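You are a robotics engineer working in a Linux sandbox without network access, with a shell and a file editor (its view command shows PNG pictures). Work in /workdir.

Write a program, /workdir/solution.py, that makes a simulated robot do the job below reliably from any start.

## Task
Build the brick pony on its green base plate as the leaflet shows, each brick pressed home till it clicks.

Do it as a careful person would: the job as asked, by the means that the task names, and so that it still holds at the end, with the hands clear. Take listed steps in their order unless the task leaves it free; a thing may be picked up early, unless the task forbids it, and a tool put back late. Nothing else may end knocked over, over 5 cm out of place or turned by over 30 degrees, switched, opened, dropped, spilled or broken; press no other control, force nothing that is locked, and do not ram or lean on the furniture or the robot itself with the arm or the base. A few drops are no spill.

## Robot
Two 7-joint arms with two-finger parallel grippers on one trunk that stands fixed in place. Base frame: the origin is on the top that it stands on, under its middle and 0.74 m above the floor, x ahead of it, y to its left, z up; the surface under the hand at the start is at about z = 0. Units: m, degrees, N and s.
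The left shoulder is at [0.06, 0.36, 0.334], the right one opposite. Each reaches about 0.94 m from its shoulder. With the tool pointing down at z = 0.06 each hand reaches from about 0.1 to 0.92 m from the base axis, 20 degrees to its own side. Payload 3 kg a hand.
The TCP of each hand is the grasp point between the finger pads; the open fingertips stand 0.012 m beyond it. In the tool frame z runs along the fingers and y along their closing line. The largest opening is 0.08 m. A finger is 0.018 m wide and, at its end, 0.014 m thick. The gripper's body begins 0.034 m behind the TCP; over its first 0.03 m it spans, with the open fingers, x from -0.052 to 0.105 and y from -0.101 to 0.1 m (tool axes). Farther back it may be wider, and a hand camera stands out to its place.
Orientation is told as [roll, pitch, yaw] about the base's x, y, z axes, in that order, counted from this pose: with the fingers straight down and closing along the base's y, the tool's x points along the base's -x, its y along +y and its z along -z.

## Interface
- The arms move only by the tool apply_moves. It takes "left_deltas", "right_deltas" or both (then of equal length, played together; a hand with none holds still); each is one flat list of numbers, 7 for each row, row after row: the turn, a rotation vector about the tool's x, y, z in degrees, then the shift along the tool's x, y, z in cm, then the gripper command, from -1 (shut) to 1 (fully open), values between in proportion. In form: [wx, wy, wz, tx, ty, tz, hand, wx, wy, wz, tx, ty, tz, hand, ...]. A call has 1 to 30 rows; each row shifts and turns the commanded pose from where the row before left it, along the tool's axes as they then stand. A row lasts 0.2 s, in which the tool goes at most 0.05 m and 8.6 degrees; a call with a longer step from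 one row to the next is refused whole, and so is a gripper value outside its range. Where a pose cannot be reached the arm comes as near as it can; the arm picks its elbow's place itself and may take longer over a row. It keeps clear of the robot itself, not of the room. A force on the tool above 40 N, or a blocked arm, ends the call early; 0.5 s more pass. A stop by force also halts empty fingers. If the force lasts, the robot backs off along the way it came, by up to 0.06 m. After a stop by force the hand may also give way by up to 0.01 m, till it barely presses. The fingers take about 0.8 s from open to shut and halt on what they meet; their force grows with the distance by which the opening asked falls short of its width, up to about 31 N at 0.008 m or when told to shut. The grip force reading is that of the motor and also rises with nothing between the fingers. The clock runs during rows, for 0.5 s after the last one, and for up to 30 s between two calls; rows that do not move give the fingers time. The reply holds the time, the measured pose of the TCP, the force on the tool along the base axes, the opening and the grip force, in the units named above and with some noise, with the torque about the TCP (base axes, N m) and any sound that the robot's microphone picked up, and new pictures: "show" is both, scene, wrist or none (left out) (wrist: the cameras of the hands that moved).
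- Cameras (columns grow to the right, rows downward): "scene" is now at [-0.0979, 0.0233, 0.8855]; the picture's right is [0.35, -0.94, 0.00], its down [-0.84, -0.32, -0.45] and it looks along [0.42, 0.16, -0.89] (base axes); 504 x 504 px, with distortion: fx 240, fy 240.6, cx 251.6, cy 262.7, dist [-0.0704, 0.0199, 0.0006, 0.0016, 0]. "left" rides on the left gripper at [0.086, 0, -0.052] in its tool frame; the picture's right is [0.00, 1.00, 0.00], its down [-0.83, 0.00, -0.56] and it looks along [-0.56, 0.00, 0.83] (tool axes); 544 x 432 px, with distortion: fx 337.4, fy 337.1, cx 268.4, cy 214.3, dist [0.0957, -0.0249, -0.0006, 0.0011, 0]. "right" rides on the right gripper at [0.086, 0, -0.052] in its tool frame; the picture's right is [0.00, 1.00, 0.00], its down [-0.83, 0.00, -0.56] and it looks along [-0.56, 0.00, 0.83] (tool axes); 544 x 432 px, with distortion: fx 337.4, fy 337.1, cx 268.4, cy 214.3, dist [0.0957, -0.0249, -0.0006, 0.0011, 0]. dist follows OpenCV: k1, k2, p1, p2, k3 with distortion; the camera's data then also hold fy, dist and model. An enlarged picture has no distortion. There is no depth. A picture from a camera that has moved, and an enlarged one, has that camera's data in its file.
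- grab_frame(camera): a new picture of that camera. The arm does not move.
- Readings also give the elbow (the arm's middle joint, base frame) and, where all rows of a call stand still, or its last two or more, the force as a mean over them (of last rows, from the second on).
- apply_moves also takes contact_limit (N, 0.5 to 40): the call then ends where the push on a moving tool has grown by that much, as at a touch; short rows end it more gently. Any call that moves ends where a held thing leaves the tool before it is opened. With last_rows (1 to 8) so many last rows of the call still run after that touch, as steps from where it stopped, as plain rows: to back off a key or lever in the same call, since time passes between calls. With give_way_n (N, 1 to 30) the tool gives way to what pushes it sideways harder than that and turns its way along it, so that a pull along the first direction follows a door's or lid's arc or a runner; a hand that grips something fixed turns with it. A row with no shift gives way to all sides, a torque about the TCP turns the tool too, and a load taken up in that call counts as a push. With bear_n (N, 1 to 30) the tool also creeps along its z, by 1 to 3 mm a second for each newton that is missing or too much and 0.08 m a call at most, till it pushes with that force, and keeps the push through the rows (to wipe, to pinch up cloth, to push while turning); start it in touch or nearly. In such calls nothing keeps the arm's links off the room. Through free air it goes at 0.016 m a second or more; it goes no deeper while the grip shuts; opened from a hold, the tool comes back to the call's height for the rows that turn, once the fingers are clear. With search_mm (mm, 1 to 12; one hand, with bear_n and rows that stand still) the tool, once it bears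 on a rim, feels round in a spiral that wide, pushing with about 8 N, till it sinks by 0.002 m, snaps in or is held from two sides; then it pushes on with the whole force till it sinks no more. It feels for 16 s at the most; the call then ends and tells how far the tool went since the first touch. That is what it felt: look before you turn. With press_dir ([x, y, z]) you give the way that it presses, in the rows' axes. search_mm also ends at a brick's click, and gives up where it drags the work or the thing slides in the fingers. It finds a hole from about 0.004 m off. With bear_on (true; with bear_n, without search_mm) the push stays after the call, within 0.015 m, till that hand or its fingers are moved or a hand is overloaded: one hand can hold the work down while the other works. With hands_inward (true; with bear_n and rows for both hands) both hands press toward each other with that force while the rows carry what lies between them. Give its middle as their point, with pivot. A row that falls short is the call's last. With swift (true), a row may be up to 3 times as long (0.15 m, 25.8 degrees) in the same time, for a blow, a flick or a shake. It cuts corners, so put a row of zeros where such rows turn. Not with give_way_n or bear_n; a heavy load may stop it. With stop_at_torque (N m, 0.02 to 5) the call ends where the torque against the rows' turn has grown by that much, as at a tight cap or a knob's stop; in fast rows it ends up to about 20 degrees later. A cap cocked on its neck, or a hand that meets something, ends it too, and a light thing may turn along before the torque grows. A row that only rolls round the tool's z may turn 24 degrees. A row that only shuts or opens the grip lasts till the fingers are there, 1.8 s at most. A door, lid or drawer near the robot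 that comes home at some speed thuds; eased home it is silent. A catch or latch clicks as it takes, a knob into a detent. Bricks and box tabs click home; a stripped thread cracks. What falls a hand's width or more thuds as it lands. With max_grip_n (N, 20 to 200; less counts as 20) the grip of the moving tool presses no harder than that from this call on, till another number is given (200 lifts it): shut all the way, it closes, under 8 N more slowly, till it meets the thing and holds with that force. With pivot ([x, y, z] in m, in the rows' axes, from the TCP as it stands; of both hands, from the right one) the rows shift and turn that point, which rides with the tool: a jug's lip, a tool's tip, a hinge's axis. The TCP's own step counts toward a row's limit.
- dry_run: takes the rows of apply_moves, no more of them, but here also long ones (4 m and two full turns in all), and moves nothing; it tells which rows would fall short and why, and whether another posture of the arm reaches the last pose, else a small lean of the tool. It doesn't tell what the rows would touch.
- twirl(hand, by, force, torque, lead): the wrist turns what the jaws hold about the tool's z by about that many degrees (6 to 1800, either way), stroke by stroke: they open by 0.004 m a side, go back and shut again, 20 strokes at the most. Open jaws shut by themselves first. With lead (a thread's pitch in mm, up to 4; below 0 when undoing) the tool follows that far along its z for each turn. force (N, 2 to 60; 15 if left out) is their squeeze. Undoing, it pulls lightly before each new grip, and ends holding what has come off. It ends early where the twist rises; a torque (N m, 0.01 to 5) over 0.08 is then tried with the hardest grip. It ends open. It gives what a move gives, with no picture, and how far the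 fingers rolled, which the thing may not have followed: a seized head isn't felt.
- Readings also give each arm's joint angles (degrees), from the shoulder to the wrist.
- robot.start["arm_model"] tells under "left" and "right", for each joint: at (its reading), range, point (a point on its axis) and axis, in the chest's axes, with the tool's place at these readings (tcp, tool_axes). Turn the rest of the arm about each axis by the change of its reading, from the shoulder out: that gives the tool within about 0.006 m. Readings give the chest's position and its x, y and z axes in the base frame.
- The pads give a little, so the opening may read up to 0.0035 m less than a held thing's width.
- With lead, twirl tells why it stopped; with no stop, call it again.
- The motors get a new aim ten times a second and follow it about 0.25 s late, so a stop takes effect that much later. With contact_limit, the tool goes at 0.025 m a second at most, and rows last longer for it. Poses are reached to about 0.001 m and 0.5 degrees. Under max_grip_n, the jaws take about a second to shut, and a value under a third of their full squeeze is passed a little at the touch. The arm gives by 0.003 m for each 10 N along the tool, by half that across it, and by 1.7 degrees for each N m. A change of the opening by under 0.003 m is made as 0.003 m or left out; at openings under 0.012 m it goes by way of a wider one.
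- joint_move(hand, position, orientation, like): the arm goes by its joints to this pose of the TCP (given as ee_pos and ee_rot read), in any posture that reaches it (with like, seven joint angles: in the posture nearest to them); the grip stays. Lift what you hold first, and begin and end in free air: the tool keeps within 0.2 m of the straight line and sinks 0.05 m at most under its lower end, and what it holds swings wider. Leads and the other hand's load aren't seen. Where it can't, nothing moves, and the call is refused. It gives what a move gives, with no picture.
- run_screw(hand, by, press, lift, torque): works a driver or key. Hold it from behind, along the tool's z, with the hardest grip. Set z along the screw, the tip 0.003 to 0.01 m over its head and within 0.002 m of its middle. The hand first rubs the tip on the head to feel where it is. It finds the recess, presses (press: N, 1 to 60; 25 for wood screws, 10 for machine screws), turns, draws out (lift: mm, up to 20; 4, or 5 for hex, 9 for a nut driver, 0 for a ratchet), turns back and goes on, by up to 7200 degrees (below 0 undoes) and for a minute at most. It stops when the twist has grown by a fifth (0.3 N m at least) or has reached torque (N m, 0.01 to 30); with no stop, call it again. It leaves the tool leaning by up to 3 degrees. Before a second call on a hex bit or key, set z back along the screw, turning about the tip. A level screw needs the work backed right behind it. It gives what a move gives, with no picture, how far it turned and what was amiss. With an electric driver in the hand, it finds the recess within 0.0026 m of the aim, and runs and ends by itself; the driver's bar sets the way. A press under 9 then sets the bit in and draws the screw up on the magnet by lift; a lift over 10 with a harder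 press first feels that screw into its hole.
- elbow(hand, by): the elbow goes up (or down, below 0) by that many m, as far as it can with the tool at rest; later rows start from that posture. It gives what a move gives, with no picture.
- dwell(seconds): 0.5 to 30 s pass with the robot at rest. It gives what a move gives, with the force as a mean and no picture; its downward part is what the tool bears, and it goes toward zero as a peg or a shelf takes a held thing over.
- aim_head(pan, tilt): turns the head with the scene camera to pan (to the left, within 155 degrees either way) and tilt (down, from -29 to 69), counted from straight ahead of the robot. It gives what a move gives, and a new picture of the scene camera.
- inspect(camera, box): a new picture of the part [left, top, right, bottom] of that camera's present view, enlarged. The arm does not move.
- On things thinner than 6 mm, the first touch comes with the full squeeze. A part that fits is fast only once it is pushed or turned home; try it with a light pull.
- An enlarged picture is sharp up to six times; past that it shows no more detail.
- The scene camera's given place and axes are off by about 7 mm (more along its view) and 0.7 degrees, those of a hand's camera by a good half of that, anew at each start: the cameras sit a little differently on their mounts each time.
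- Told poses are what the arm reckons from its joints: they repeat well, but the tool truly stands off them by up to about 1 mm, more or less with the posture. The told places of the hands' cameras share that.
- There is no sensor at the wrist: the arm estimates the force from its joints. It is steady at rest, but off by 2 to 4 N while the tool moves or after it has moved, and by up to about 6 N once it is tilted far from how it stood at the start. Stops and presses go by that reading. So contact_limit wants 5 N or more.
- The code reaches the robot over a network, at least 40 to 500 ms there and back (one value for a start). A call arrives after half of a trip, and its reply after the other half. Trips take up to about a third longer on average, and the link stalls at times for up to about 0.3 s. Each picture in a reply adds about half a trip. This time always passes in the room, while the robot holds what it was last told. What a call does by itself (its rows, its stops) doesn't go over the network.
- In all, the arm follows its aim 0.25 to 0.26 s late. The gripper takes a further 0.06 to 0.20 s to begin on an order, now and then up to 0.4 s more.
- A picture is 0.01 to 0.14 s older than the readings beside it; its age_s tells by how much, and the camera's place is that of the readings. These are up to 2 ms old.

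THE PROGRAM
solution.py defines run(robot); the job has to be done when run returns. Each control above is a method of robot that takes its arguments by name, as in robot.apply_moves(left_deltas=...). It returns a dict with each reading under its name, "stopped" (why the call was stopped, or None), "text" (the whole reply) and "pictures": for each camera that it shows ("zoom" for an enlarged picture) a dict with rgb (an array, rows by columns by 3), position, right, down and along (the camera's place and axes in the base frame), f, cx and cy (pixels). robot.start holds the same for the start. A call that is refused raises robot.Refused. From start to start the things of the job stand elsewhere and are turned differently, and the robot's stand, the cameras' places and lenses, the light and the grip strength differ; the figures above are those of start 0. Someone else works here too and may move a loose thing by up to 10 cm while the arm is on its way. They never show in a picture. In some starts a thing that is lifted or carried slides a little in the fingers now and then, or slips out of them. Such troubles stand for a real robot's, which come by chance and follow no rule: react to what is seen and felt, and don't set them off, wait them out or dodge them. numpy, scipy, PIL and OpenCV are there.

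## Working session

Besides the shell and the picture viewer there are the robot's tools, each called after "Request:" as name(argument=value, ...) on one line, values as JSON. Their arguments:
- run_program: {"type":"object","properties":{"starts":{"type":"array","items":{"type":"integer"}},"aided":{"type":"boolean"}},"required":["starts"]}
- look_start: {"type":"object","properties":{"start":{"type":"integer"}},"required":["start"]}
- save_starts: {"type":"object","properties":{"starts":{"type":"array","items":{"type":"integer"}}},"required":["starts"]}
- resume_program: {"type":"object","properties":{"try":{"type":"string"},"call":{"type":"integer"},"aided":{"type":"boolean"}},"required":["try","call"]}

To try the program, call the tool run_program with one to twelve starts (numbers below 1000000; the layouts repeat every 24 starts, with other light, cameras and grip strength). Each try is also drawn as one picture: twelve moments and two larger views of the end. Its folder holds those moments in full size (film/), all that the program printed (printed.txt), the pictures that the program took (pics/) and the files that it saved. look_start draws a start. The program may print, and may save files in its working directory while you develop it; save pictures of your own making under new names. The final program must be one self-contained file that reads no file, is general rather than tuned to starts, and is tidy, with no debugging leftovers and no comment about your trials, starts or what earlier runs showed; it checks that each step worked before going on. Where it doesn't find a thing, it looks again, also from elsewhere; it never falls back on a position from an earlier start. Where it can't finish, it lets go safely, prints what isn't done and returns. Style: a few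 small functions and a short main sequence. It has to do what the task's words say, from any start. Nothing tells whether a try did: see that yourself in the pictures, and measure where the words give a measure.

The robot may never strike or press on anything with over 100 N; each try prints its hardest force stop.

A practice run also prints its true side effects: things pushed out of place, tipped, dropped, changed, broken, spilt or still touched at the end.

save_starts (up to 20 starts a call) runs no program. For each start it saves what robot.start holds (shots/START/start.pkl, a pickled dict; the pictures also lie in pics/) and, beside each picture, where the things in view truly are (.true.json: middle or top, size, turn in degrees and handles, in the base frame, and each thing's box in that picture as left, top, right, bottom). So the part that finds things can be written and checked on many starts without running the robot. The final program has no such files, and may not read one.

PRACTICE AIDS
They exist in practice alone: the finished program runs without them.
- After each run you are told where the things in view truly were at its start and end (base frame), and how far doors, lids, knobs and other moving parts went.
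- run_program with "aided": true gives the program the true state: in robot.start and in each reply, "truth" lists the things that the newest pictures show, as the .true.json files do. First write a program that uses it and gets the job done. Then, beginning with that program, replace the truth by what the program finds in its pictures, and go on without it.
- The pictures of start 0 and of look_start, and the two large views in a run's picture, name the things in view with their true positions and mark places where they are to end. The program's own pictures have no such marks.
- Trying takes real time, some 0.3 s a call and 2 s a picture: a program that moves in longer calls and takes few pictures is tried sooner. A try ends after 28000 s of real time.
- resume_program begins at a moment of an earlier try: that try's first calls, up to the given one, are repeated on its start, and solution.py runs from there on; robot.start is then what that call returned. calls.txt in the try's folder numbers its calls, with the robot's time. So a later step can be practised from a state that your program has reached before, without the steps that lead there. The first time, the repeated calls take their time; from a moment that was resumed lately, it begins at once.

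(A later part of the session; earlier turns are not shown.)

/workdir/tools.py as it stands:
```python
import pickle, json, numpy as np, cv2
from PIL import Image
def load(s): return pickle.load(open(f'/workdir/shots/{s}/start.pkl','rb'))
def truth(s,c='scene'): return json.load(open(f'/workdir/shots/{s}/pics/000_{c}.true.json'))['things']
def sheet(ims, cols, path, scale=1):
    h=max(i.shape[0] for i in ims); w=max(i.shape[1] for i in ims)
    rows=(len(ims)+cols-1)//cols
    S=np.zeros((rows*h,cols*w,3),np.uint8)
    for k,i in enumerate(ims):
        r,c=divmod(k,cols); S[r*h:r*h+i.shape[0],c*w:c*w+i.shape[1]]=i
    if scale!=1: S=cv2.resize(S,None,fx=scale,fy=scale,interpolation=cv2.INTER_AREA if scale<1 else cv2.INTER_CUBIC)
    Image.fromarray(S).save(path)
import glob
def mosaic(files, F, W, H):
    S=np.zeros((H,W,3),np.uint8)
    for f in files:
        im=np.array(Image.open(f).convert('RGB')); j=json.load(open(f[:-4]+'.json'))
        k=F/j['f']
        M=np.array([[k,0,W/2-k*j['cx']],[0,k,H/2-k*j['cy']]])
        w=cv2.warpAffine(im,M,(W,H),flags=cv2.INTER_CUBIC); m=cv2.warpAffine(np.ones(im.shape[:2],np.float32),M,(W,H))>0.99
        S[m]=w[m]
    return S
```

```bash
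cd /workdir && cat p_arm.py
```

```text
# ---------------------------------------------------------------- the arms
# A hand's frame is the one its readings tell: z runs up the fingers, y across them, and the camera rides at -x.

TO_TOOL = np.array([-1, 1, -1])
STILL = [0.0] * 6


class Trouble(Exception):
    """Something did not go as planned; the step is planned anew."""


def row(change):
    return [*np.degrees(change[3:]) * TO_TOOL, *change[:3] * 100 * TO_TOOL]


class Chain:
    """The kinematics of one arm, for many postures at once."""

    def __init__(self, start, side):
        model = start["arm_model"][side]
        axes, chest = np.array(start["chest axes"]), np.array(start["chest position"])
        self.zero, self.limits = np.radians(model["at"]), np.radians(model["range"]).T
        self.points, self.axes = model["point"] @ axes + chest, model["axis"] @ axes
        self.hand = pose(model["tcp"] @ axes + chest)
        self.hand[:3, :3] = Rotation.from_matrix((model["tool_axes"] @ axes).T * TO_TOOL).as_matrix()

    def forward(self, joints):
        """The hand's poses, and a point on each joint's axis with that axis."""
        R, shift, points, axes = np.eye(3)[None], np.zeros((len(joints), 3)), [], []
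        for point, axis, turn in zip(self.points, self.axes, (joints - self.zero).T[..., None, None]):
            points.append(R @ point + shift)
            cross = np.cross(np.eye(3), axis / norm(axis))
            R = R @ (np.eye(3) + np.sin(turn) * cross + (1 - np.cos(turn)) * (cross @ cross))
            axes.append(R @ axis)
            shift = points[-1] - R @ point
        hands = np.tile(np.eye(4), (len(joints), 1, 1))
        hands[:, :3, :3], hands[:, :3, 3] = R, shift
        return hands @ self.hand, np.stack(points, 1), np.stack(axes, 1)

    def solve(self, goals, joints, rounds=20):
        """Postures near these that bring the hand to the goals, and by how much each misses."""
        for _ in range(rounds):
            hands, points, axes = self.forward(joints)
            turn = np.cross(hands[:, :3, :3], goals[..., :3, :3], axis=-2).sum(-1) / 2
            miss = np.c_[goals[..., :3, 3] - hands[:, :3, 3], 0.3 * turn]
            J = np.concatenate([np.cross(axes, hands[:, None, :3, 3] - points), 0.3 * axes], 2)
            step = (J @ np.linalg.solve(J.transpose(0, 2, 1) @ J + 1e-4 * np.eye(6), miss[..., None]))[..., 0]
            joints = np.clip(joints + step / np.maximum(1, abs(step).max(1, keepdims=True) / 0.4),
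                             self.limits[0] + 0.08, self.limits[1] - 0.08)
        return joints, abs(hands - goals).max((1, 2))


class Arm:
    def __init__(self, robot, side, sounds):
        self.robot, self.side, self.sounds, self.chain = robot, side, sounds, Chain(robot.start, side)
        self.sign = 1 if side == "left" else -1
        self.read(robot.start)
        self.opening, self.load, self.parked, self.way_back = self.gap, None, False, []
        self.camera = inv(self.pose) @ camera_of(robot.start["pictures"][side])

    def read(self, reply):
        told = {key[len(self.side) + 1:]: value for key, value in reply.items() if key.startswith(self.side)}
        self.pose, self.joints = pose(told["ee_pos"], *told["ee_rot"][::-1]), np.radians(told["joint angles"])
        self.gap, self.force = told["finger_gap"], np.array(told.get("mean force", told["force"]))
        self.t = reply["t"]  #DBG
        return self.listen(reply)

    def listen(self, reply):
        self.sounds.update(re.findall("click|pop", "".join(re.findall("heard:.*", reply["text"]))))
        if reply.get("stopped") or "heard" in reply["text"]: log("told", extra(reply))
        return reply

    def bearing(self, points):
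        """The direction from the shoulder, in degrees."""
        x, y, _ = (points - self.chain.points[0]).T
        return np.degrees(np.arctan2(y, x))

    def natural(self, hands, swing=0):
        """Rough postures for these poses of the hand, with the elbow up or swung to a side."""
        bearing = self.bearing(hands[:, :3, 3] + 0.2 * hands[:, :3, 2])
        yaw = np.degrees(np.arctan2(-hands[:, 0, 1], hands[:, 1, 1]))
        joints = np.tile([swing, 25.0, -swing, 130, 0, 30, 0], (len(hands), 1))
        joints[:, 0] -= self.sign * bearing
        joints[:, 6] = (self.sign * (yaw - bearing) + 225) % 360 - 225
        return np.radians(joints)

    def rows(self, way, stride=0.04):
        """The rows that lead from the present pose through these poses. Near the table the hand sinks slowly."""
        rows = []
        for start, goal in zip([self.pose] + list(way), way):
            change = twist(inv(start) @ goal)
            sink = (start[2, 3] - goal[2, 3]) * (goal[2, 3] < 0.24)
            count = int(np.ceil(max(1, norm(change[:3]) / stride, np.degrees(norm(change[3:])) / 8, sink / 0.009)))
            rows += [row(twist(inv(nudge(change * i / count)) @ nudge(change * (i + 1) / count))) for i in range(count)]
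        return rows

    def deltas(self, rows):
        return {self.side + "_deltas": [float(value) for each in rows for value in [*each, min(self.opening / 0.04 - 1, 1)]]}

    def send(self, rows, **options):
        for first in range(0, len(rows), 30):
            reply = self.read(self.robot.apply_moves(**self.deltas(rows[first:first + 30]), **options))
            if self.load and (self.gap < 0.003 or "left the tool" in str(reply["stopped"])):
                self.load = None
                raise Trouble("the piece has slipped out of the fingers")
            if reply["stopped"]:
                break
        return reply

    def can_follow(self, way):
        rows = [row(twist(inv(a) @ b)) for a, b in zip([self.pose] + list(way), way)]
        text = self.listen(self.robot.dry_run(**self.deltas(rows)))["text"]
        if "fall short" in text: log("dry", text[:250])
        return "fall short" not in text

    def move(self, *way, stride=0.04, **options):
        """Go through these poses and come to rest at the last."""
        for poses in (way, way[-1:], way[-1:]):
            stopped = self.send(self.rows(poses, stride) + [STILL], **options)["stopped"]
            miss = twist(inv(self.pose) @ way[-1])
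            if norm(miss[:3]) < 0.003 and norm(miss[3:]) < 0.02:
                return
            log("short", mm(inv(self.pose) @ way[-1]), self.force, np.degrees(self.joints).round())
            if stopped:
                break
        raise Trouble(f"the {self.side} hand did not get to its place: {stopped}")

    def shift(self, offset, turn=0.0):
        """Shift the hand's aim along the base axes, sinking a millimetre a row, and turn it about the upright."""
        change, count = np.r_[offset @ self.pose[:3, :3], np.radians(turn) * self.pose[2, :3]], max(1, round(-1000 * offset[2]))
        return self.send([row(change / count)] * count + [STILL])

    def raise_elbow(self, joints):
        """Bring an elbow that has drifted to a side back up to where that posture has it."""
        wanted, actual = self.chain.forward(np.array([joints, self.joints]))[1][:, 3, 2]
        if wanted - actual > 0.008:
            before = np.degrees(self.joints), self.pose, self.t  #DBG
            self.read(self.robot.elbow(hand=self.side, by=wanted - actual))
            log("elbow", "%.3f" % (wanted - actual), before[0][:3], np.degrees(self.joints)[:3], np.degrees(joints)[:3], mm(inv(before[1]) @ self.pose)[:3], "%.1f" % (self.t - before[2]))

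    def grip(self, opening):
        self.opening = opening
        if self.send([STILL])["stopped"]:
            self.send([STILL])

    def look(self):
        picture, = self.listen(self.robot.grab_frame(camera=self.side))["pictures"].values()
        parts = [prism(np.array([0, sign * (self.gap / 2 + y), z]), 0.0105, half, height) @ inv(self.pose)
                 for sign in (-1, 1) for y, z, half, height in ((0.0075, -0.013, 0.0075, 0.022), (0.018, 0.005, 0.012, 0.035))]
        keep(picture, self)  #DBG
        return View(picture, self.pose @ self.camera, parts)
```

```bash
cd /workdir && ls runs/039_start69 | head -30; grep -n -i "bear" runs/039_start69/calls.txt | cut -c1-400 | head; grep -h -E "\] (slide|bearing|slid) " runs/0[2-3]*_start*/printed.txt | cut -c1-200 | tail -40
```

```text
calls.txt
film
film.png
k001.pkl
k002.pkl
k003.pkl
k004.pkl
k005.pkl
k006.pkl
k007.pkl
k008.pkl
k009.pkl
k010.pkl
k011.pkl
k012.pkl
k013.pkl
k014.pkl
k015.pkl
k016.pkl
k017.pkl
k018.pkl
k019.pkl
k020.pkl
k021.pkl
k022.pkl
k023.pkl
k024.pkl
k025.pkl
k026.pkl
k027.pkl
[14 225] slid [ 411.1 -181.8   22.9    0.     0.2  124.9] [-1.4 -5.9 10.6]
[23 188] slide left [178.59 -38.88  26.42  -0.    15.     8.95] [0.08 0.01 0.  ]
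[23 225] bearing [178.7 -38.8  24.6  -0.   15.    8.7] [-1.89  0.78  8.91]
[23 227] slid [259.9 -30.9  24.8  -0.1  15.1   8.8] [-4.8 -0.2  9.4]
[20 316] slide left [ 71.86 210.32  27.31  -0.    46.   -59.03] [ 0.19 -0.18  0.  ]
[20 333] bearing [ 72.7 209.6  25.2  -0.4  46.1 -59.7] [1.62 0.87 7.84]
[20 340] slid [260.4  31.2  23.1   0.   46.2 -59.4] [ 1.   4.  10.6]
[13 181] slide left [ 334.74 -222.94   24.5     0.      0.    143.3 ] [0.05 0.13 0.  ]
[13 210] bearing [ 335.3 -223.3   22.8    0.     0.   143.2] [-3.16  1.53  9.66]
[13 214] slid [383.8 -92.5  22.9   0.    0.2 143.1] [-2.4 -5.  10.9]
[2 1776] slide left [336.1   72.12  27.5    0.    38.   -62.71] [-0.05 -0.03  0.  ]
[2 1799] bearing [336.4  71.5  25.8  -0.1  37.9 -62.7] [ 3.74 -2.76 10.03]
[2 1801] slid [290.4  46.3  25.5   0.2  37.8 -62.5] [ 7.   1.6 10.6]
[12 126] slide left [ 394.51 -259.8    24.5     0.      0.    115.48] [0.02 0.11 0.  ]
[12 197] bearing [ 394.8 -259.8   23.2   -0.1    0.1  115.5] [0.53 1.24 9.38]
[12 201] slid [ 410.3 -151.6   23.1   -0.1    0.2  115.5] [-0.6 -4.8 11.1]
[12 112] slide right [188.05 164.7   24.5    0.     0.    81.94] [ 0.07 -0.13  0.  ]
[12 158] bearing [188.4 165.7  22.7  -0.1  -0.2  82. ] [ 0.25 -2.6   9.78]
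[12 162] slid [259.3  32.9  22.5  -0.2  -0.4  82.1] [-2.3  4.4  9.6]
[14 238] slide left [ 184.45 -197.13   26.42   -0.     15.      7.07] [0.17 0.14 0.  ]
[14 280] bearing [ 184.8 -197.8   24.6    0.1   15.1    6.8] [-1.88  0.76  9.91]
[14 285] slid [348.8 -61.6  24.7   0.1  15.1   6.8] [-3.8 -2.1 10.2]
[18 221] slide left [ 285.16 -188.95   24.5     0.      0.    112.6 ] [0.09 0.07 0.  ]
[18 255] bearing [ 286.  -189.9   22.3   -0.1    0.1  112.6] [-1.06  2.31  9.25]
[18 258] slid [ 379.7 -122.1   22.8   -0.1    0.3  112.4] [-3.5 -2.7  8.9]
[14 225] slide left [ 411.32 -344.48   24.5     0.      0.   -170.22] [-0.    0.16  0.  ]
[14 250] bearing [ 412.1 -345.    23.     0.2    0.1 -170.4] [-1.01 -0.62  9.1 ]
[14 254] slid [ 408.8 -182.2   22.8    0.2    0.1 -170.3] [ 0.1 -3.  10.2]
[12 104] slide left [179.13 -39.31  26.42   0.    15.     9.03] [0.08 0.01 0.  ]
[12 171] bearing [179.4 -38.7  14.4   0.1  15.    8.7] [-3.37  1.83  9.64]
[12 172] slid [203.4 -36.4  14.2   0.1  15.2   8.7] [1.2 0.5 0.5]
[23 380] slide right [ 72.55 171.03  27.5   -0.    38.   -29.15] [ 0.19 -0.18  0.  ]
[23 423] bearing [ 72.  170.9  24.2  -0.3  37.9 -29.2] [-1.33 -0.51  9.12]
[23 429] slid [259.7  -9.7  23.2   0.   37.9 -29. ] [-3.1  3.   9.1]
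[13 195] slide left [ 334.86 -222.73   24.5     0.      0.    128.49] [0.05 0.13 0.  ]
[13 229] bearing [ 335.8 -223.2   23.5   -0.1    0.3  128.6] [1.89 3.17 8.64]
[13 233] slid [383.6 -92.4  23.2  -0.1   0.5 128.6] [-0.3 -2.4  8.7]
[20 402] slide right [254.29 317.6   27.5    0.    38.   -25.15] [ 0.17 -0.11  0.  ]
[20 425] bearing [254.9 317.6  24.8   0.1  37.9 -25.2] [0.13 0.72 9.11]
[20 430] slid [418.4 204.7  24.8   0.1  38.1 -25.3] [-2.3  2.9  9.8]
```

```bash
cd /workdir && cat p_look.py
```

```text
# ---------------------------------------------------------------- looking

# Where each hand looks from: bearing, distance from its shoulder and lean, for the left arm.
OUTLOOKS = ((80, 0.31, 38), (32, 0.38, 36), (-8, 0.32, 40), (-36, 0.49, 34), (-66, 0.34, 38))


def within_reach(bench, arm, hands):
    """Of these poses, those that the open hand can take, each as (arm, pose, posture)."""
    slack, joints = bench.reach(arm, np.array(hands), bench.things(), 0.08, (0,))
    return [(arm, hand, posture) for hand, posture, spare in zip(hands, joints, slack) if spare > 0.004]


def outlooks(bench, arm, attempt):
    """Poses from which a hand's camera sees its half of the table; each attempt has others."""
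    turn, back = ((0, 0), (-18, 0.03), (16, -0.02), (-8, -0.04), (7, 0.06))[attempt]
    foot = arm.chain.points[0] * [1, 1, 0]
    return within_reach(bench, arm, [pose(foot, arm.sign * (bearing + turn)) @ pose((distance - back, 0, 0.27), 0, lean + 100 * back)
                                     for bearing, distance, lean in OUTLOOKS])


def looks(bench, outlooks):
    """The views from these outlooks, one after the other, but for those that the arm does not get to."""
    for arm, hand, joints in outlooks:
        with contextlib.suppress(Trouble):
            bench.travel(arm, hand, joints)
            yield arm.look()


def close_looks(bench, point, distance, arms=None):
    for arm in sorted(arms or bench.arms, key=lambda arm: arm.parked):
        hands = [pose(point, arm.bearing(point) + turn, lean) @ pose((-0.025, 0, distance))
                 for lean in (15, 30, 45, 0) for turn in (0, 60, -60)]
        yield from looks(bench, within_reach(bench, arm, hands)[:2])


def looks_round(bench, point, distance):
    for turn in range(0, 360, 60):
        hands = [pose(point, turn, lean) @ pose((-0.025, 0, distance)) for lean in (-18, -6, 6, 20)]
        arms = sorted(bench.arms, key=lambda arm: arm.parked)
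        yield from looks(bench, [outlook for arm in arms for outlook in within_reach(bench, arm, hands)][:1])


def far_looks(bench, near, arms, first=0):
    """Views of the whole table, over and over from other places, beginning near that point."""
    for attempt in range(first, 5):
        ahead = [outlook for arm in arms for outlook in outlooks(bench, arm, attempt)]
        yield from looks(bench, sorted(ahead, key=lambda outlook: (outlook[0].parked, norm(outlook[1][:2, 3] - near[:2]))))


def overlap(a, b):
    return min(room(corners(one.shape, one.pose)[None], [solid(two.shape, two.pose)])[0] for one, two in ((a, b), (b, a))) < -0.002


def merged(pieces):
    """Of sightings that cover each other, the best."""
    kept = []
    for piece in sorted(pieces, key=lambda piece: -piece.score):
        if not any(overlap(piece, other) for other in kept):
            kept.append(piece)
    return kept


def alike(piece):
    """The poses that a piece cannot be told from."""
    return [piece.pose @ pose(yaw=turn) for turn in range(0, 360, 30 if piece.shape == "peg" else symmetry(SHAPES[piece.shape]))]


def level(T):
    return pose(T[:3, 3] * [1, 1, 0], yaw_of(T))


def calibrate(arm, views):
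    """Find how the hand's camera sits on its mount from where it shows the finger pads, and put the views right."""
    guesses, fits = [pose((0, 0, 0.002 * z)) for z in (0, 1, -1, 2, -2, 3, -3, 4, -4)], []
    for view in views:
        in_hand = copy.copy(view)
        in_hand.camera, in_hand.blockers = arm.camera, []
        fits.append(track(in_hand, pads_model(arm.gap), guesses, 0.012, slack=np.repeat([1, 0.002], 3)))
    log("pads", arm.side, [(mm(T), round(float(shown), 2)) for T, shown in fits if T is not None])
    fits = [twist(T) for T, shown in fits if shown > 0.6]
    if not fits:
        raise Trouble(f"the {arm.side} camera does not show its fingers")
    told, arm.camera = arm.camera, inv(nudge(np.median(fits, 0))) @ arm.camera
    for view in views:
        view.camera = view.camera @ inv(told) @ arm.camera


def kind(piece):
    return piece.colour, piece.shape


def missing(bench):
    """The kinds of the pieces still to be built in whose place is not known."""
    return Counter(map(kind, STEPS[len(bench.done):])) - Counter(map(kind, bench.loose))


def surplus(bench):
    return Counter(map(kind, bench.loose)) - Counter(map(kind, STEPS[len(bench.done):]))


def note_plate(bench, view):
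    """Take the plate's pose from a view, if it shows; of its two ways round, the one that the pony has."""
    for ways in plate_guesses(view):
        if bench.plate is not None:
            ways.sort(key=lambda T: abs(yaw_of(inv(bench.plate) @ T)))
        same, flipped = (track(view, bench.pony(), [T], 0.026, range(-8, 9, 2), NEARLY_FLAT) for T in ways)
        T, shown = flipped if flipped[1] > same[1] + 0.04 and bench.done else same
        log("plate seen", T is not None and mm(T), same[1], flipped[1])
        if shown > 0.45:
            bench.plate, bench.plate_known = level(T), True
            return True


def backdrop(bench, view):
    """The pixels that may show a leaflet or the wall."""
    return covered(view, [planes - [0, 0, 0, 0.008] for planes in bench.upright])


def note(bench, view):
    """Take what a view shows into what is known. Gives the pieces that are new."""
    if not bench.plate_known:
        note_plate(bench, view)
    view.blockers += bench.things()[len(bench.loose):]
    seen = detect(view, bench.upset, backdrop(bench, view))
    seen = [piece for piece in seen if room(corners(piece.shape, piece.pose)[None], FIXTURES)[0] > -0.012]
    known, bench.loose = bench.loose, merged(bench.loose + seen)
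    return [piece for piece in bench.loose if not any(overlap(piece, other) for other in known)]


def sight_piece(view, piece, T, least):
    """Whether that share of a loose piece's edges shows near the pose T. If so, the piece takes its pose from them."""
    rest, model, yaws = RESTS[piece.shape][piece.rest]
    seen, shown = track(view, model, [T @ inv(rest)], 0.012, range(-9, 10, 3) if len(yaws) > 1 else (0,))
    log("piece", seen is not None and mm(rest @ inv(T) @ seen), "%.2f" % shown)
    if shown > least:
        piece.pose = seen @ rest
        return True


def confirm(bench, piece):
    """Replace a sighting by what shows in its place from near by. Where glare hides its colour, its edges will do."""
    for view in itertools.islice(close_looks(bench, piece.pose[:3, 3], 0.1), 2):
        bench.loose = [other for other in bench.loose if not overlap(piece, other)]
        note(bench, view)
        bench.loose = [other for other in bench.loose if other.score > 5 or other.rest or not overlap(piece, other)]
        if any(overlap(piece, other) for other in bench.loose):
            return
        if kind(piece) in missing(bench) and sight_piece(view, piece, piece.pose, 0.68):
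            return bench.loose.append(piece)


def find_pieces(bench, views):
    """Have a close look at the kinds that seem too many; then go through these views till no piece is missing."""
    for piece in sorted(bench.loose, key=lambda piece: piece.score):
        if piece in bench.loose and kind(piece) in surplus(bench):
            log("surplus", kind(piece), mm(piece.pose), int(piece.score))
            confirm(bench, piece)
    for view in views if missing(bench) else ():
        log("missing", dict(missing(bench)))
        for piece in note(bench, view):
            log("  found", piece.colour, piece.shape, piece.rest, mm(piece.pose), int(piece.score))
            confirm(bench, piece)
            log("  confirmed", [(p.colour, p.shape, p.rest, int(p.score)) for p in bench.loose if overlap(p, piece)])
        if not missing(bench):
            return


def find_strays(bench, near):
    """Look round that point for pieces that have fallen or been moved."""
    bench.upset |= set(missing(bench))
    find_pieces(bench, itertools.islice(close_looks(bench, near * [1, 1, 0], 0.2), 2))


def colour_votes(bench, view, colour):
    """For each pixel: 1 where that colour shows and nothing known explains it, -3 where the bare plate or table shows."""
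    colours, plate = colour_map(view), outline(view, "base", bench.plate)
    known = backdrop(bench, view) | covered(view, view.blockers + FIXTURES)
    known |= np.any([outline(view, *part) for part in bench.parts() if part[0] != "base"], 0)
    bare = ndimage.binary_erosion((colours == "green") | (colours == "wood") & ~plate)
    return ((colours == colour) & ~ndimage.binary_dilation(known, iterations=3)) - 3.0 * bare


def stray_points(bench, views, colour, centre):
    """The points of the biggest lump round a centre that shows in that colour from several sides and is no known piece."""
    grid = centre + np.moveaxis(np.mgrid[-0.14:0.14:0.003, -0.14:0.14:0.003, 0.002:bench.height() + 0.06:0.003], 0, -1)
    votes = np.array([ndimage.map_coordinates(colour_votes(bench, view, colour), view.project(grid).T[::-1], order=0).T for view in views])
    likely, total = (votes > 0).sum(0) > 1, np.zeros(grid.shape[:3])
    likely[likely] = room(np.insert(grid[likely], 3, 0, 1)[:, None], bench.upright + FIXTURES) > 0.015
    for view, vote in zip(views, votes):
        total[likely] += vote[likely] * in_sight(grid[likely], view.camera[:3, 3], view.blockers + bench.things())
    lumps, _ = ndimage.label(total >= 2)
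    return grid[lumps == 1 + np.bincount(lumps.ravel(), total.ravel() ** 3, 2)[1:].argmax()]


def find_plate(bench, near, arms):
    """Look for the plate where it was, and else all over the table; take its exact pose from near by."""
    def shows(views):
        return any(note_plate(bench, view) for view in views)

    distance = 0.11 + bench.height()
    if bench.plate is None or not shows(close_looks(bench, bench.plate[:3, 3], distance, arms)):
        if not (bench.plate_known or shows(far_looks(bench, near, arms))):
            raise Trouble("the base plate is nowhere to be seen")
        shows(close_looks(bench, bench.plate[:3, 3], distance, arms))


def scene_picture(bench):
    picture, = bench.arms[0].listen(bench.robot.inspect(camera="scene", box=[100, 110, 404, 414]))["pictures"].values()
    keep(picture)  #DBG
    return picture


def note_leaflet(bench, picture, known=None):
    unprinted = dict(picture, rgb=cv2.morphologyEx(picture["rgb"], cv2.MORPH_CLOSE, np.ones((5, 5))))
    bench.leaflet = find_leaflet(View(unprinted, bench.scene_error @ camera_of(picture), faintest=0.04), known)
    if bench.leaflet is not known: log("LEAFLET", mm(bench.leaflet))


def survey(bench):
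    """Find the leaflet, the plate and the loose pieces, and how the three cameras truly sit."""
    for arm in bench.arms:
        bench.park(arm)
    bench.robot.aim_head(pan=0, tilt=58)
    picture, middle = scene_picture(bench), pose((0.3, 0, 0))
    note_leaflet(bench, picture)
    for arm in bench.arms:
        views = list(looks(bench, outlooks(bench, arm, 0)))
        calibrate(arm, views)
        for view in views:
            note(bench, view)
    find_plate(bench, middle[:3, 3], bench.arms)
    find_pieces(bench, far_looks(bench, middle[:3, 3], bench.arms, 1))
    log("loose", len(bench.loose), [(p.colour, p.shape, int(p.score)) for p in bench.loose])
    spread = joined([moved(MODELS[shape], inv(middle) @ T) for shape, T in bench.parts()])
    guesses = [raised(middle, height) for height in (0, -0.012, 0.012, -0.024, 0.024)]
    seen, _ = track(View(picture, camera_of(picture)), spread, guesses, 0.032, np.arange(-1.5, 2, 0.5), np.array([1, 1, 0.02, 0.02, 0.02, 1]))
    bench.scene_error = middle @ inv(seen)
    note_leaflet(bench, picture)
    return True
```

```bash
cd /workdir && cat p_bench.py
```

```text
# ---------------------------------------------------------------- the bench and the ways across it

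Route = namedtuple("Route", "lack clear height detour postures")


def backed(hands, distance=0.05):
    return hands @ pose((0, 0, distance))


def raised(hands, height):
    return pose((0, 0, height)) @ hands


class Bench:
    """What is known of the work: the leaflet, the plate, the steps done and the loose pieces."""

    def __init__(self, robot):
        self.robot, self.sounds, self.silent = robot, Counter(), 0
        self.arms = [Arm(robot, side, self.sounds) for side in ("left", "right")]
        self.leaflet, self.scene_error = None, np.eye(4)
        self.plate, self.plate_known = None, False
        self.done, self.loose, self.upset, self.failed, self.at_rest = [], [], set(), [], {}
        self.dice = np.random.default_rng(0)
        for arm in self.arms:
            parked = self.parking(arm)[None]
            self.at_rest[arm.sign] = arm_balls(arm.chain, arm.chain.solve(parked, arm.natural(parked))[0])

    @property
    def upright(self):
        """The wall, the leaflet and another that may stand to the left of the pieces; at first, all the room that they may take up."""
        if self.leaflet is None:
            return [WALL, prism(np.array([0.65, 0, 0]), 0.2, 0.9, 0.25)]
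        beside = max([0.39] + [piece.pose[1, 3] for piece in self.loose]) + 0.27
        return [WALL] + [LEAFLET.solids[0] @ inv(T) for T in (self.leaflet, pose((0.53, beside, 0)))]

    def unclicked(self):
        """How many joints of the steps done have not been heard to click, or have popped since."""
        return len(self.done) + self.sounds["pop"] - self.sounds["click"]

    def height(self):
        return self.done[-1].slot[2, 3] if self.done else 0

    def pony(self):
        return joined([MODELS["base"]] + [moved(MODELS[step.shape], step.slot) for step in self.done])

    def parts(self, but=None, steps=None):
        """The shapes and poses of the loose pieces, the plate and the steps done, or those given."""
        parts = [(piece.shape, piece.pose) for piece in self.loose if piece is not but]
        if self.plate is not None:
            parts += [("base", self.plate)] + [(step.shape, self.plate @ step.slot) for step in steps or self.done]
        return parts

    def things(self, but=None, steps=None):
        return [solid(*part) for part in self.parts(but, steps)]

    def parking(self, arm):
        return pose((0.15, arm.sign * 0.7, 0.38), arm.sign * 75)

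    def clearances(self, arm, joints, things, opening, load=np.zeros((0, 4))):
        """For each posture, with the other arm parked: the room to spare from the things around, and from the robot itself."""
        balls = arm_balls(arm.chain, joints)
        outer = np.concatenate([balls[:, 7:], placed(arm.chain.forward(joints)[0], np.r_[fingers(opening), load])], 1)
        around = [room(outer, FIXTURES) - 0.004, room(outer, self.upright) - 0.012, room(outer[:, 4:], things) - 0.002,
                  np.sign(room(balls, [TABLE]) - 0.001)]
        itself = [room(balls[:, 7:], COLUMNS), apart(balls[:, 11:], balls[:, :3]) - 0.025, apart(balls, self.at_rest[-arm.sign]) - 0.05,
                  0.3 * abs(joints[:, None] - arm.chain.limits).min((1, 2)) - 0.018]
        return np.array([np.min(around, 0), np.min(itself, 0) / 3])

    def reach(self, arm, hands, things=(), opening=0.04, back=(0.05, 0.02, 0)):
        """For each pose of the hand: the least slack on the way in to it, and the posture where that way begins."""
        best, postures = np.full(len(hands), -1.0), arm.natural(hands)
        for swing in (0, 35, -35):
            todo = np.flatnonzero(best < 0)
            if not len(todo):
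                break
            seed = arm.natural(hands[todo], swing)
            joints, slack, way = seed, np.ones(len(todo)), []
            for distance in back:
                joints, miss = arm.chain.solve(backed(hands[todo], distance), joints, 8 if way else 20)
                easy = (miss < 0.001) & (abs(joints - seed)[:, [2, 4, 6]] < 1.1).all(1) & (joints[:, 3] > 0.75)
                slack[~easy] = -1
                alive = slack >= 0
                if alive.any():
                    slack[alive] = np.minimum(slack[alive], self.clearances(arm, joints[alive], things, opening).min(0))
                way.append(joints)
            best[todo], postures[todo] = slack * (0.5 if swing else 1), way[0]
        return best, postures

    def route(self, arm, joints, height, detour):
        """Postures that rise to that height, swing over and come down to the given one. The detour shifts the swing's ends and middle."""
        level = np.linspace(arm.joints, joints, int(np.clip(abs(joints - arm.joints).max() / 0.12, 5, 20)))
        hands = arm.chain.forward(level)[0]
        hands[:, 2, 3] = np.maximum(hands[:, 2, 3], height)
        hands[:, 0, 3] -= np.maximum(0, backed(hands, 0.25)[:, 0, 3] - 0.58)
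        hands[:, :3, 3] += np.transpose([np.interp(np.linspace(0, 2, len(hands)), (0, 1, 2), shifts) for shifts in detour.T])
        level = arm.chain.solve(hands, level)[0]
        return np.r_[np.linspace(arm.joints, level[0], 5)[:-1], level, np.linspace(level[-1], joints, 5)[1:]]

    def rate(self, arm, joints, height, detour, caution):
        """A route, rated by how much it lacks of the room that it should keep; near its ends it needs no more than they have."""
        route = self.route(arm, joints, height, detour)
        fine = np.insert(route, range(1, len(route)), (route[1:] + route[:-1]) / 2, 0)
        load = corners(arm.load.shape, arm.load.pose) if arm.load else np.zeros((0, 4))
        spare = self.clearances(arm, fine, self.things() + [TABLE], arm.gap, load)
        at = arm.chain.forward(fine)[0][:, :3, 3]
        wanted = np.minimum(*(spare[:, [end]] + [[0.2], [0.03]] * norm(at - at[end], axis=1) for end in (0, -1)))
        lack = np.minimum(wanted, [[0.025], [caution]]) - spare
        risk = (np.minimum(wanted, 0) - spare)[0].max()
        return Route((np.maximum(lack * [[1], [3]] - 0.002, 0) ** 2).sum() + max(risk - 0.002, 0), risk < 0.002, height, detour, route)

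    def travel(self, arm, goal, joints=None):
        """Take the hand to a pose, over whatever is in the way."""
        for other in self.arms:
            if other is not arm and not other.parked:
                self.park(other)
        self.fly(arm, goal, joints)

    def park(self, arm):
        self.fly(arm, self.parking(arm))
        arm.parked = True

    def find_route(self, arm, joints, caution):
        """The lowest route that is clear, or else a detour, found by trial and error."""
        routes = []
        for height in np.arange(0.07 if self.plate_known else 0.23, 0.36, 0.04):
            routes.append(self.rate(arm, joints, height, np.zeros((3, 3)), caution))
            if routes[-1].lack < 1e-5:
                break
        route = min(routes, key=lambda route: route.lack)
        for _ in range(100):
            if route.clear and route.lack < 1e-4:
                break
            change = self.dice.normal(0, 0.06, (3, 3)) * (self.dice.random((3, 1)) < 0.6) * self.dice.random()
            route = min(route, self.rate(arm, joints, route.height, route.detour + change, caution), key=lambda route: route.lack)
        if _: log("fly", arm.side, mm(arm.chain.forward(joints[None])[0][0]), "trials", _, "lack %.4f" % route.lack ** 0.5, route.clear, "h %.2f" % route.height, route.detour.ravel())
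        return route

    def fly(self, arm, goal, joints=None):
        """Go to a pose. Where no way leads there, try again from halfway back along the way that the arm came."""
        if joints is None:
            joints = arm.chain.solve(goal[None], arm.natural(goal[None]))[0][0]
        for caution in (0.008, 0.013, 0.018):
            route = self.find_route(arm, joints, caution)
            way = list(arm.chain.forward(route.postures[1:-1])[0]) + [goal]
            if route.clear and arm.can_follow(way):
                arm.parked, arm.way_back = False, []
                arm.move(*way)
                arm.raise_elbow(joints)
                if abs(arm.joints - joints).max() > 1.2: log("posture", arm.side, np.degrees(arm.joints), np.degrees(joints))
                arm.way_back = way[:len(way) // 2 - 1:-1]
                return
            if arm.way_back and not arm.parked and norm((arm.way_back[0] - arm.pose)[:3, 3]) < 0.03:
                log("fly", "back")
                arm.move(*arm.way_back)
        raise Trouble(f"the {arm.side} arm finds no clear way")
```

```bash
cd /workdir && cat show.py clean.py; python show.py 039_start69 12 13; grep -n "" runs/039_start69/calls.txt | sed -n 60,130p | cut -c1-160
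```

```text
import sys, pickle, numpy as np
from tools import sheet
d=sys.argv[1]; ims=[pickle.load(open(f'runs/{d}/k{int(k):03d}.pkl','rb'))['picture']['rgb'] for k in sys.argv[2:]]
sheet(ims,min(3,len(ims)),'v/show.png')
"""python clean.py [out] : the final file, without the debugging lines"""
import re,sys,ast
parts='p_vision p_find p_leaf p_arm p_plan p_bench p_look p_task'.split()
src=''.join(open(p+'.py').read() for p in parts)
lines=[l for l in src.split('\n') if '#DBG' not in l and not re.match(r'\s*(if .*: )?log\(',l)]
out='\n'.join(lines); tree=ast.parse(out)
open(sys.argv[1] if len(sys.argv)>1 else 'solution.py','w').write(out)
# names defined but never used, names used but never defined
import builtins,collections
loads=collections.Counter(n.id for n in ast.walk(tree) if isinstance(n,ast.Name) and isinstance(n.ctx,ast.Load))
attrs={n.attr for n in ast.walk(tree) if isinstance(n,ast.Attribute) and isinstance(n.ctx,ast.Load)}
defs=set()
for n in ast.walk(tree):
    if isinstance(n,(ast.FunctionDef,ast.ClassDef)): defs.add(n.name)
    elif isinstance(n,ast.Name) and isinstance(n.ctx,ast.Store): defs.add(n.id)
    elif isinstance(n,ast.arg): defs.add(n.arg)
    elif isinstance(n,ast.alias): defs.add(n.asname or n.name)
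    elif isinstance(n,ast.ExceptHandler) and n.name: defs.add(n.name)
print('undefined',[k for k in loads if k not in defs and not hasattr(builtins,k)])
print('unused',[k for k in defs if k not in loads and k not in attrs and k not in('_','run','__init__')])
print('unused attrs',{n.attr for n in ast.walk(tree) if isinstance(n,ast.Attribute) and isinstance(n.ctx,ast.Store)}-attrs)
for f in ast.walk(tree):
    if isinstance(f,ast.FunctionDef):
        st={n.id for n in ast.walk(f) if isinstance(n,ast.Name) and isinstance(n.ctx,ast.Store)}|{a.arg for a in f.args.args}
        ld={n.id for n in ast.walk(f) if isinstance(n,ast.Name) and isinstance(n.ctx,ast.Load)}
        if st-ld-{'_','self'}: print('  in',f.name,st-ld-{'_','self'})
print(len(lines),'lines; longest',max(map(len,lines)),'; over 140:',sum(len(l)>140 for l in lines))
60:60 165.8 s apply_moves
61:61 166.7 s apply_moves
62:62 167.7 s apply_moves
63:63 168.6 s apply_moves
64:64 169.6 s apply_moves
65:65 171.1 s apply_moves
66:66 172.5 s apply_moves
67:67 173.5 s apply_moves
68:68 173.6 s dry_run
69:69 180.2 s apply_moves
70:70 182.7 s apply_moves
71:71 182.8 s grab_frame
72:72 186.2 s inspect
73:73 186.7 s dry_run
74:74 191.5 s apply_moves
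75:75 191.5 s grab_frame
76:76 191.8 s dry_run
77:77 194.8 s apply_moves
78:78 196.3 s apply_moves
79:79 197.7 s apply_moves
80:80 197.8 s dry_run
81:81 202.1 s apply_moves
82:82 202.2 s grab_frame
83:83 204.2 s apply_moves
84:84 204.3 s grab_frame
85:85 205.4 s apply_moves
86:86 206.4 s apply_moves
87:87 207.9 s apply_moves
88:88 209.1 s apply_moves
89:89 210.0 s apply_moves
90:90 211.0 s apply_moves
91:91 212.1 s apply_moves
92:92 213.1 s apply_moves
93:93 214.4 s apply_moves
94:94 215.8 s apply_moves
95:95 215.8 s inspect
96:96 216.3 s dry_run
97:97 221.6 s apply_moves
98:98 221.7 s grab_frame
99:99 221.9 s dry_run
100:100 225.0 s apply_moves
101:101 226.6 s apply_moves
102:102 228.0 s apply_moves
103:103 228.1 s dry_run
104:104 233.2 s apply_moves
105:105 233.3 s grab_frame
106:106 235.3 s apply_moves
107:107 235.3 s grab_frame
108:108 236.5 s apply_moves
109:109 238.1 s apply_moves
110:110 239.2 s apply_moves
111:111 240.3 s apply_moves
112:112 241.5 s apply_moves
113:113 242.7 s apply_moves
114:114 243.6 s apply_moves
115:115 245.0 s apply_moves
116:116 246.1 s apply_moves
117:117 246.2 s inspect
118:118 246.6 s dry_run
119:119 252.9 s apply_moves
120:120 253.0 s grab_frame
121:121 253.2 s dry_run
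122:122 256.2 s apply_moves
123:123 257.8 s apply_moves
124:124 259.2 s apply_moves
125:125 259.3 s dry_run
126:126 264.4 s apply_moves
127:127 264.5 s grab_frame
128:128 266.6 s apply_moves
129:129 266.6 s grab_frame
130:130 267.9 s apply_moves
```

View /workdir/v/show.png

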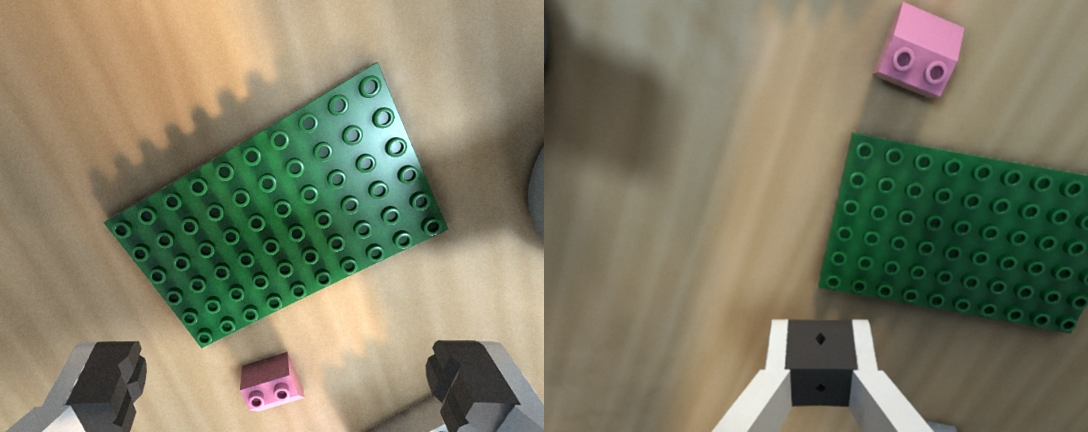

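```bash
cd /workdir && mkdir -p old39 && cp p_*.py old39/ && cat ed.py && cat p_vision.py
```

```text
def edit(path, *pairs):
    s=open(path).read()
    for a,b in zip(pairs[::2],pairs[1::2]):
        assert s.count(a)==1,(path,s.count(a),a[:70])
        s=s.replace(a,b)
    open(path,'w').write(s)
def between(path, start, end, new):
    s=open(path).read(); i=s.index(start); j=s.index(end,i) if end else len(s)
    open(path,'w').write(s[:i]+new+s[j:])
import contextlib
import copy
import itertools
import re
from collections import Counter, defaultdict, namedtuple
from dataclasses import dataclass, replace

import cv2
import numpy as np
from scipy import ndimage
from scipy.spatial import cKDTree
from scipy.spatial.transform import Rotation

PITCH, BRICK, FLAT = 0.016, 0.0192, 0.0064
STUD_H, STUD_R, HOLE_R, PLAY, LIP, RIM = 0.0041, 0.00466, 0.00285, 0.0002, 0.0068, 0.0032

Shape = namedtuple("Shape", "form nx ny height")
# Points along edges, with the normal of the surface where that is round, and the solids that hide edges.
Model = namedtuple("Model", "points tangents normals solids")


def pose(position=(0, 0, 0), yaw=0.0, pitch=0.0, roll=0.0):
    T = np.eye(4)
    T[:3, :3] = Rotation.from_euler("xyz", [roll, pitch, yaw], degrees=True).as_matrix()
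    T[:3, 3] = position
    return T


def nudge(step):
    """The pose of a shift (m) and a rotation vector (rad)."""
    T = pose(step[:3])
    T[:3, :3] = Rotation.from_rotvec(step[3:]).as_matrix()
    return T


def twist(T):
    return np.r_[T[:3, 3], Rotation.from_matrix(T[:3, :3]).as_rotvec()]


def apply(T, points):
    return np.asarray(points) @ T[:3, :3].T + T[:3, 3]


def yaw_of(T):
    return np.degrees(np.arctan2(T[1, 0], T[0, 0]))


inv, norm = np.linalg.inv, np.linalg.norm


def circle(centre, radius, count):
    a = (np.arange(count) + 0.5) * 2 * np.pi / count
    out = np.c_[np.cos(a), np.sin(a), 0 * a]
    return np.asarray(centre) + radius * out, np.cross([0, 0, 1], out), 0 * out


def segment(a, b, spacing=0.002, normal=(0, 0, 0)):
    a, b = np.asarray(a, float), np.asarray(b, float)
    count = max(1, int(norm(b - a) / spacing))
    along = (np.arange(count)[:, None] + 1) / (count + 1)
    return a + along * (b - a), np.tile((b - a) / norm(b - a), (count, 1)), np.tile(normal, (count, 1))


def prism(centre, hx, hy, height, round_=False):
    """An upright convex solid as 18 planes (normal, offset); inside is where all are negative."""
    a = np.arange(16) * np.pi / 8
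    normals = np.r_[np.c_[np.cos(a), np.sin(a), 0 * a], [[0, 0, 1], [0, 0, -1]]]
    reach = np.full(16, hx) if round_ else hx * abs(np.cos(a)) + hy * abs(np.sin(a))
    return np.c_[normals, -np.r_[reach, height, 0] - normals @ centre]


def studs(shape):
    columns = {"tile": 0, "slope": 1}.get(shape.form, shape.nx)
    return [np.array([(i - (shape.nx - 1) / 2) * PITCH, (j - (shape.ny - 1) / 2) * PITCH, shape.height])
            for i in range(columns) for j in range(shape.ny)]


def model_of(edges, solids=np.zeros((0, 18, 4))):
    return Model(*(np.concatenate(part) for part in zip(*edges)), np.array(solids))


def polygon(corners, spacing=0.002):
    return [segment(a, b, spacing) for a, b in zip(corners, corners[1:] + corners[:1])]


def shape_model(shape):
    hx, hy, h = shape.nx * PITCH / 2 - PLAY, shape.ny * PITCH / 2 - PLAY, shape.height
    solids = [prism(np.zeros(3), hx, hy, h)]
    if shape.form == "round":
        edges = [circle((0, 0, z), hx - 0.00025, 24 * shape.nx) for z in (0, h)]
        solids = [prism(np.zeros(3), hx - 0.0004, hy, h, True)]
    else:
        side = [(-hx, 0), (hx, 0), (hx, h), (-hx, h)]
        if shape.form == "slope":
            side[2:3] = [(hx, LIP), (0, h)]
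            solids[0][2] = np.array([h - LIP, 0, hx, -hx * h]) / np.hypot(h - LIP, hx)
        edges = [segment((x, -hy, z), (x, hy, z)) for x, z in side]
        edges += [edge for y in (-hy, hy) for edge in polygon([(x, y, z) for x, z in side])]
    for foot in studs(shape):
        edges += [circle(foot + [0, 0, STUD_H], radius, 12) for radius in (STUD_R, HOLE_R)]
        solids.append(prism(foot, STUD_R, STUD_R, STUD_H, True))
    return model_of(edges, solids)


def underside(shape):
    """The edges of the walls and tubes in a piece's open bottom."""
    hx, hy = shape.nx * PITCH / 2 - RIM, shape.ny * PITCH / 2 - RIM
    walls = polygon([(-hx, -hy, 0), (hx, -hy, 0), (hx, hy, 0), (-hx, hy, 0)])
    tubes = [circle(((i - shape.nx / 2) * PITCH, 0, 0), radius, 16) for i in range(1, shape.nx) for radius in (0.0048, 0.0065)]
    return model_of(tubes + ([circle((0, 0, 0), hx, 16 * shape.nx)] if shape.form == "round" else walls))


def flanks(shape):
    """Lines up the round sides of a piece and its studs; each shows where the line of sight grazes it."""
    cylinders = [(foot, STUD_R, STUD_H) for foot in studs(shape)]
    cylinders += [(0, shape.nx * PITCH / 2 - 0.00045, shape.height)] * (shape.form == "round")
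    return [model_of([segment(foot + radius * out, foot + radius * out + [0, 0, height], 0.0015, out)
                      for out in circle((0, 0, 0), 1, 24)[0]]) for foot, radius, height in cylinders]


def part_of(model, keep):
    return Model(*(values[keep] for values in model[:3]), model.solids)


def moved(model, T):
    return Model(apply(T, model.points), model.tangents @ T[:3, :3].T, model.normals @ T[:3, :3].T, model.solids @ inv(T))


def joined(models):
    return Model(*(np.concatenate(part) for part in zip(*models)))


def in_sight(points, eye, solids):
    """Which of the points no solid hides from the eye."""
    seen = np.ones(len(points), bool)
    points = np.c_[points, np.ones(len(points))]
    for planes in solids:
        start, end = points @ planes.T + 0.0002, planes @ np.r_[eye, 1] + 0.0002
        cut = start / (start - end + 1e-12)
        enter, leave = np.where(start > end, cut, 0).max(1), np.where(start < end, cut, 1).min(1)
        seen &= enter >= leave
    return seen


def camera_of(picture):
    camera = pose(picture["position"])
    camera[:3, :3] = Rotation.from_matrix(np.c_[picture["right"], picture["down"], picture["along"]]).as_matrix()
    return camera


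class View:
    """A picture with its camera, and the strength and direction of its edges."""

    def __init__(self, picture, camera, blockers=(), faintest=0.0):
        self.camera, self.rgb, self.blockers = camera, picture["rgb"], list(blockers)
        self.K = np.array([[picture["f"], 0, picture["cx"]], [0, picture.get("fy", picture["f"]), picture["cy"]], [0, 0, 1]])
        self.dist = np.array(picture.get("dist", np.zeros(5)), float)
        self.smooth = cv2.GaussianBlur(self.rgb.astype(np.float32), (0, 0), 0.7) + 12
        gx, gy = (cv2.Scharr(np.log(self.smooth), cv2.CV_32F, *axis) / 32 for axis in ((1, 0), (0, 1)))
        xx, yy, xy = (gx * gx).sum(2), (gy * gy).sum(2), (gx * gy).sum(2)
        self.grain = max(faintest, 2.5 * np.sqrt(np.percentile(xx + yy, 40)))
        self.field = np.dstack([xx - yy, 2 * xy]) / (xx + yy + self.grain ** 2)[..., None]

    def project(self, points):
        x, y, z = np.moveaxis(apply(inv(self.camera), points), -1, 0)
        x, y = (np.clip(c / np.maximum(z, 1e-3), -1.3, 1.3) for c in (x, y))
        k1, k2, p1, p2, k3 = self.dist
        r = x * x + y * y
        gain = 1 + r * (k1 + r * (k2 + r * k3))
        bent = np.stack([x * gain + 2 * p1 * x * y + p2 * (r + 2 * x * x), y * gain + 2 * p2 * x * y + p1 * (r + 2 * y * y)], -1)
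        return bent * np.diag(self.K)[:2] + self.K[:2, 2]

    def back(self, pixels, z):
        """Where the rays through these pixels meet the level z."""
        flat = cv2.undistortPoints(np.array(pixels, float).reshape(-1, 1, 2), self.K, self.dist)[:, 0]
        rays = np.c_[flat, np.ones(len(flat))] @ self.camera[:3, :3].T
        return self.camera[:3, 3] + rays * (z - self.camera[2, 3]) / rays[:, 2:]

    def inside(self, pixels, margin=3):
        return ((pixels > margin) & (pixels < np.array(self.rgb.shape[1::-1]) - 1 - margin)).all(-1)

    def edges(self, model, T):
        """The pixels of a model's edge points and the edges' normals there."""
        at = self.project(apply(T, model.points))
        along = self.project(apply(T, model.points + 1e-4 * model.tangents)) - at
        return at, along[:, ::-1] * [1, -1] / (norm(along, axis=1, keepdims=True) + 1e-12)

    def scale(self, point):
        """Pixels for each metre at that point."""
        return self.K[0, 0] / norm(point - self.camera[:3, 3])


def evidence(field, at, normals):
    """From -1 to 1: how well the picture shows an edge with that normal at each pixel."""
    nx, ny = normals.T
    return (sample(field, at) * np.c_[nx * nx - ny * ny, 2 * nx * ny]).sum(-1) if len(nx) else np.zeros(at.shape[:-1])


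def sample(image, pixels):
    pixels = np.asarray(pixels, np.float32)
    flat = pixels.reshape(-1, pixels.shape[-2], 2)
    values = cv2.remap(image, flat, None, cv2.INTER_LINEAR, borderMode=cv2.BORDER_REPLICATE)
    return values.reshape(pixels.shape[:-1] + image.shape[2:])


def visible(view, model, T, blockers=()):
    """The part of a model's edges that the view can show, each spot once. Blockers are solids in the base frame."""
    eye = apply(inv(T), view.camera[:3, 3])
    keep = abs((model.normals * (eye - model.points)).sum(1)) < 0.13 * norm(np.cross(model.tangents, eye - model.points), axis=1)
    keep[keep] = view.inside(view.project(apply(T, model.points[keep])))
    solids = list(model.solids) + [planes @ T for planes in [*blockers, *view.blockers]]
    keep[keep] = in_sight((model.points + 0.0006 * model.normals)[keep], eye, solids)
    rays = (model.points[keep] - eye) / norm(model.points[keep] - eye, axis=1, keepdims=True)
    doubled = cKDTree(rays).query_pairs(0.0008 / norm(eye), output_type="ndarray")[:, 1]
    return part_of(model, np.delete(np.flatnonzero(keep), doubled))


def nearest_edges(view, at, normals, reach):
    """The distance to the likeliest edge along each normal, and a weight for it."""
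    steps = np.arange(-np.ceil(reach) - 1, np.ceil(reach) + 1.1, 0.5)
    profile = sample(view.smooth, at[:, None] + steps[:, None] * normals[:, None])
    profile /= profile.mean(1, keepdims=True)
    slope = norm(profile[:, 2:] - profile[:, :-2], axis=2)
    before, peak, after = slope[:, :-2], slope[:, 1:-1], slope[:, 2:]
    strength = peak / (peak + 2 * view.grain) * (peak >= before) * (peak > after) * (peak > 0.7 * view.grain)
    best = np.arange(len(at)), (strength * np.exp(-(steps[2:-2] / reach) ** 2)).argmax(1)
    vertex = 0.25 * (after - before) / np.maximum(2 * peak - before - after, 1e-9)
    return steps[2:-2][best[1]] + np.clip(vertex[best], -0.5, 0.5), strength[best]


# How far a guess of a pose may be off: along its x, y and z, and about them.
ON_TABLE = np.array([1, 1, 1e-7, 1e-7, 1e-7, 10])
NEARLY_FLAT = np.array([1, 1, 0.002, 0.01, 0.01, 10])


def fit(view, model, T, slack=ON_TABLE, reach=(4, 3, 2, 2, 1.5, 1.5)):
    """Refine the pose T of a model's visible edges. Slack is how far each of its six numbers may be off."""
    change = np.zeros(6)
    for pixels in reach if len(model.points) > 5 else ():
        at, normals = view.edges(model, T @ nudge(change))
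        miss, weight = nearest_edges(view, at, normals, pixels)
        J = np.stack([((view.project(apply(T @ nudge(change + 1e-5 * e), model.points)) - at) * normals).sum(1) / 1e-5
                      for e in np.eye(6)], 1)
        step = np.zeros(6)
        for softness in (1, 0.5, 0.35):
            w = weight / (1 + ((miss - J @ step) / (softness * pixels)) ** 2) ** 2
            step = np.linalg.solve(J.T * w @ J + np.diag(1 / slack ** 2), J.T * w @ miss - change / slack ** 2)
        change += step
    return T @ nudge(change)


def support(view, model, T):
    """The evidence for each of a model's visible edge points."""
    return evidence(view.field, *view.edges(model, T))


def search(view, model, T, radius, turns=(0,), blockers=(), step=0.001):
    """The best pose among level shifts and turns of T."""
    line = np.arange(-round(radius / step), round(radius / step) + 1) * step
    grid = np.array([shift for shift in itertools.product(line, line) if norm(shift) <= radius + 1e-9])
    field = cv2.GaussianBlur(view.field, (0, 0), max(0.5, 0.5 * step * view.scale(T[:3, 3])))
    best = (-np.inf, T)
    for turn in turns:
        turned = T @ pose(yaw=turn)
        seen = visible(view, model, turned, blockers)
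        at, normals = view.edges(seen, turned)
        points = apply(turned, seen.points)
        drift = np.stack([view.project(points + shift) - at for shift in 1e-3 * np.eye(3)[:2]]) / 1e-3
        scores = (evidence(field, at + np.tensordot(grid, drift, 1), normals) - 0.15).sum(1)
        if scores.max() > best[0]:
            best = (scores.max(), pose(np.r_[grid[scores.argmax()], 0]) @ turned)
    return best[1]


def settle(view, model, T, slack=ON_TABLE, blockers=()):
    """Fit a pose that is right within about a millimetre; gives it with the evidence for its edges."""
    wide = max(2.0, 0.0012 * view.scale(T[:3, 3]))
    seen = visible(view, model, T, blockers)
    T = fit(view, seen, T, slack, np.geomspace(wide, max(1.3, 0.4 * wide), 6))
    return T, support(view, seen, T)


def track(view, model, guesses, radius, turns=(0,), slack=ON_TABLE, blockers=()):
    """Look for a model round each guess, till one fits well; gives the best pose and the share of its edges that show."""
    best = None, 0
    for T in guesses:
        T = search(view, model, T, radius, turns, blockers, max(0.0007, radius / 16))
        T, votes = settle(view, model, settle(view, model, T, slack, blockers)[0], slack, blockers)
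        if len(votes) > 15 and votes.mean() > best[1]:
            best = T, votes.mean()
        if best[1] > 0.75:
            break
    return best
```

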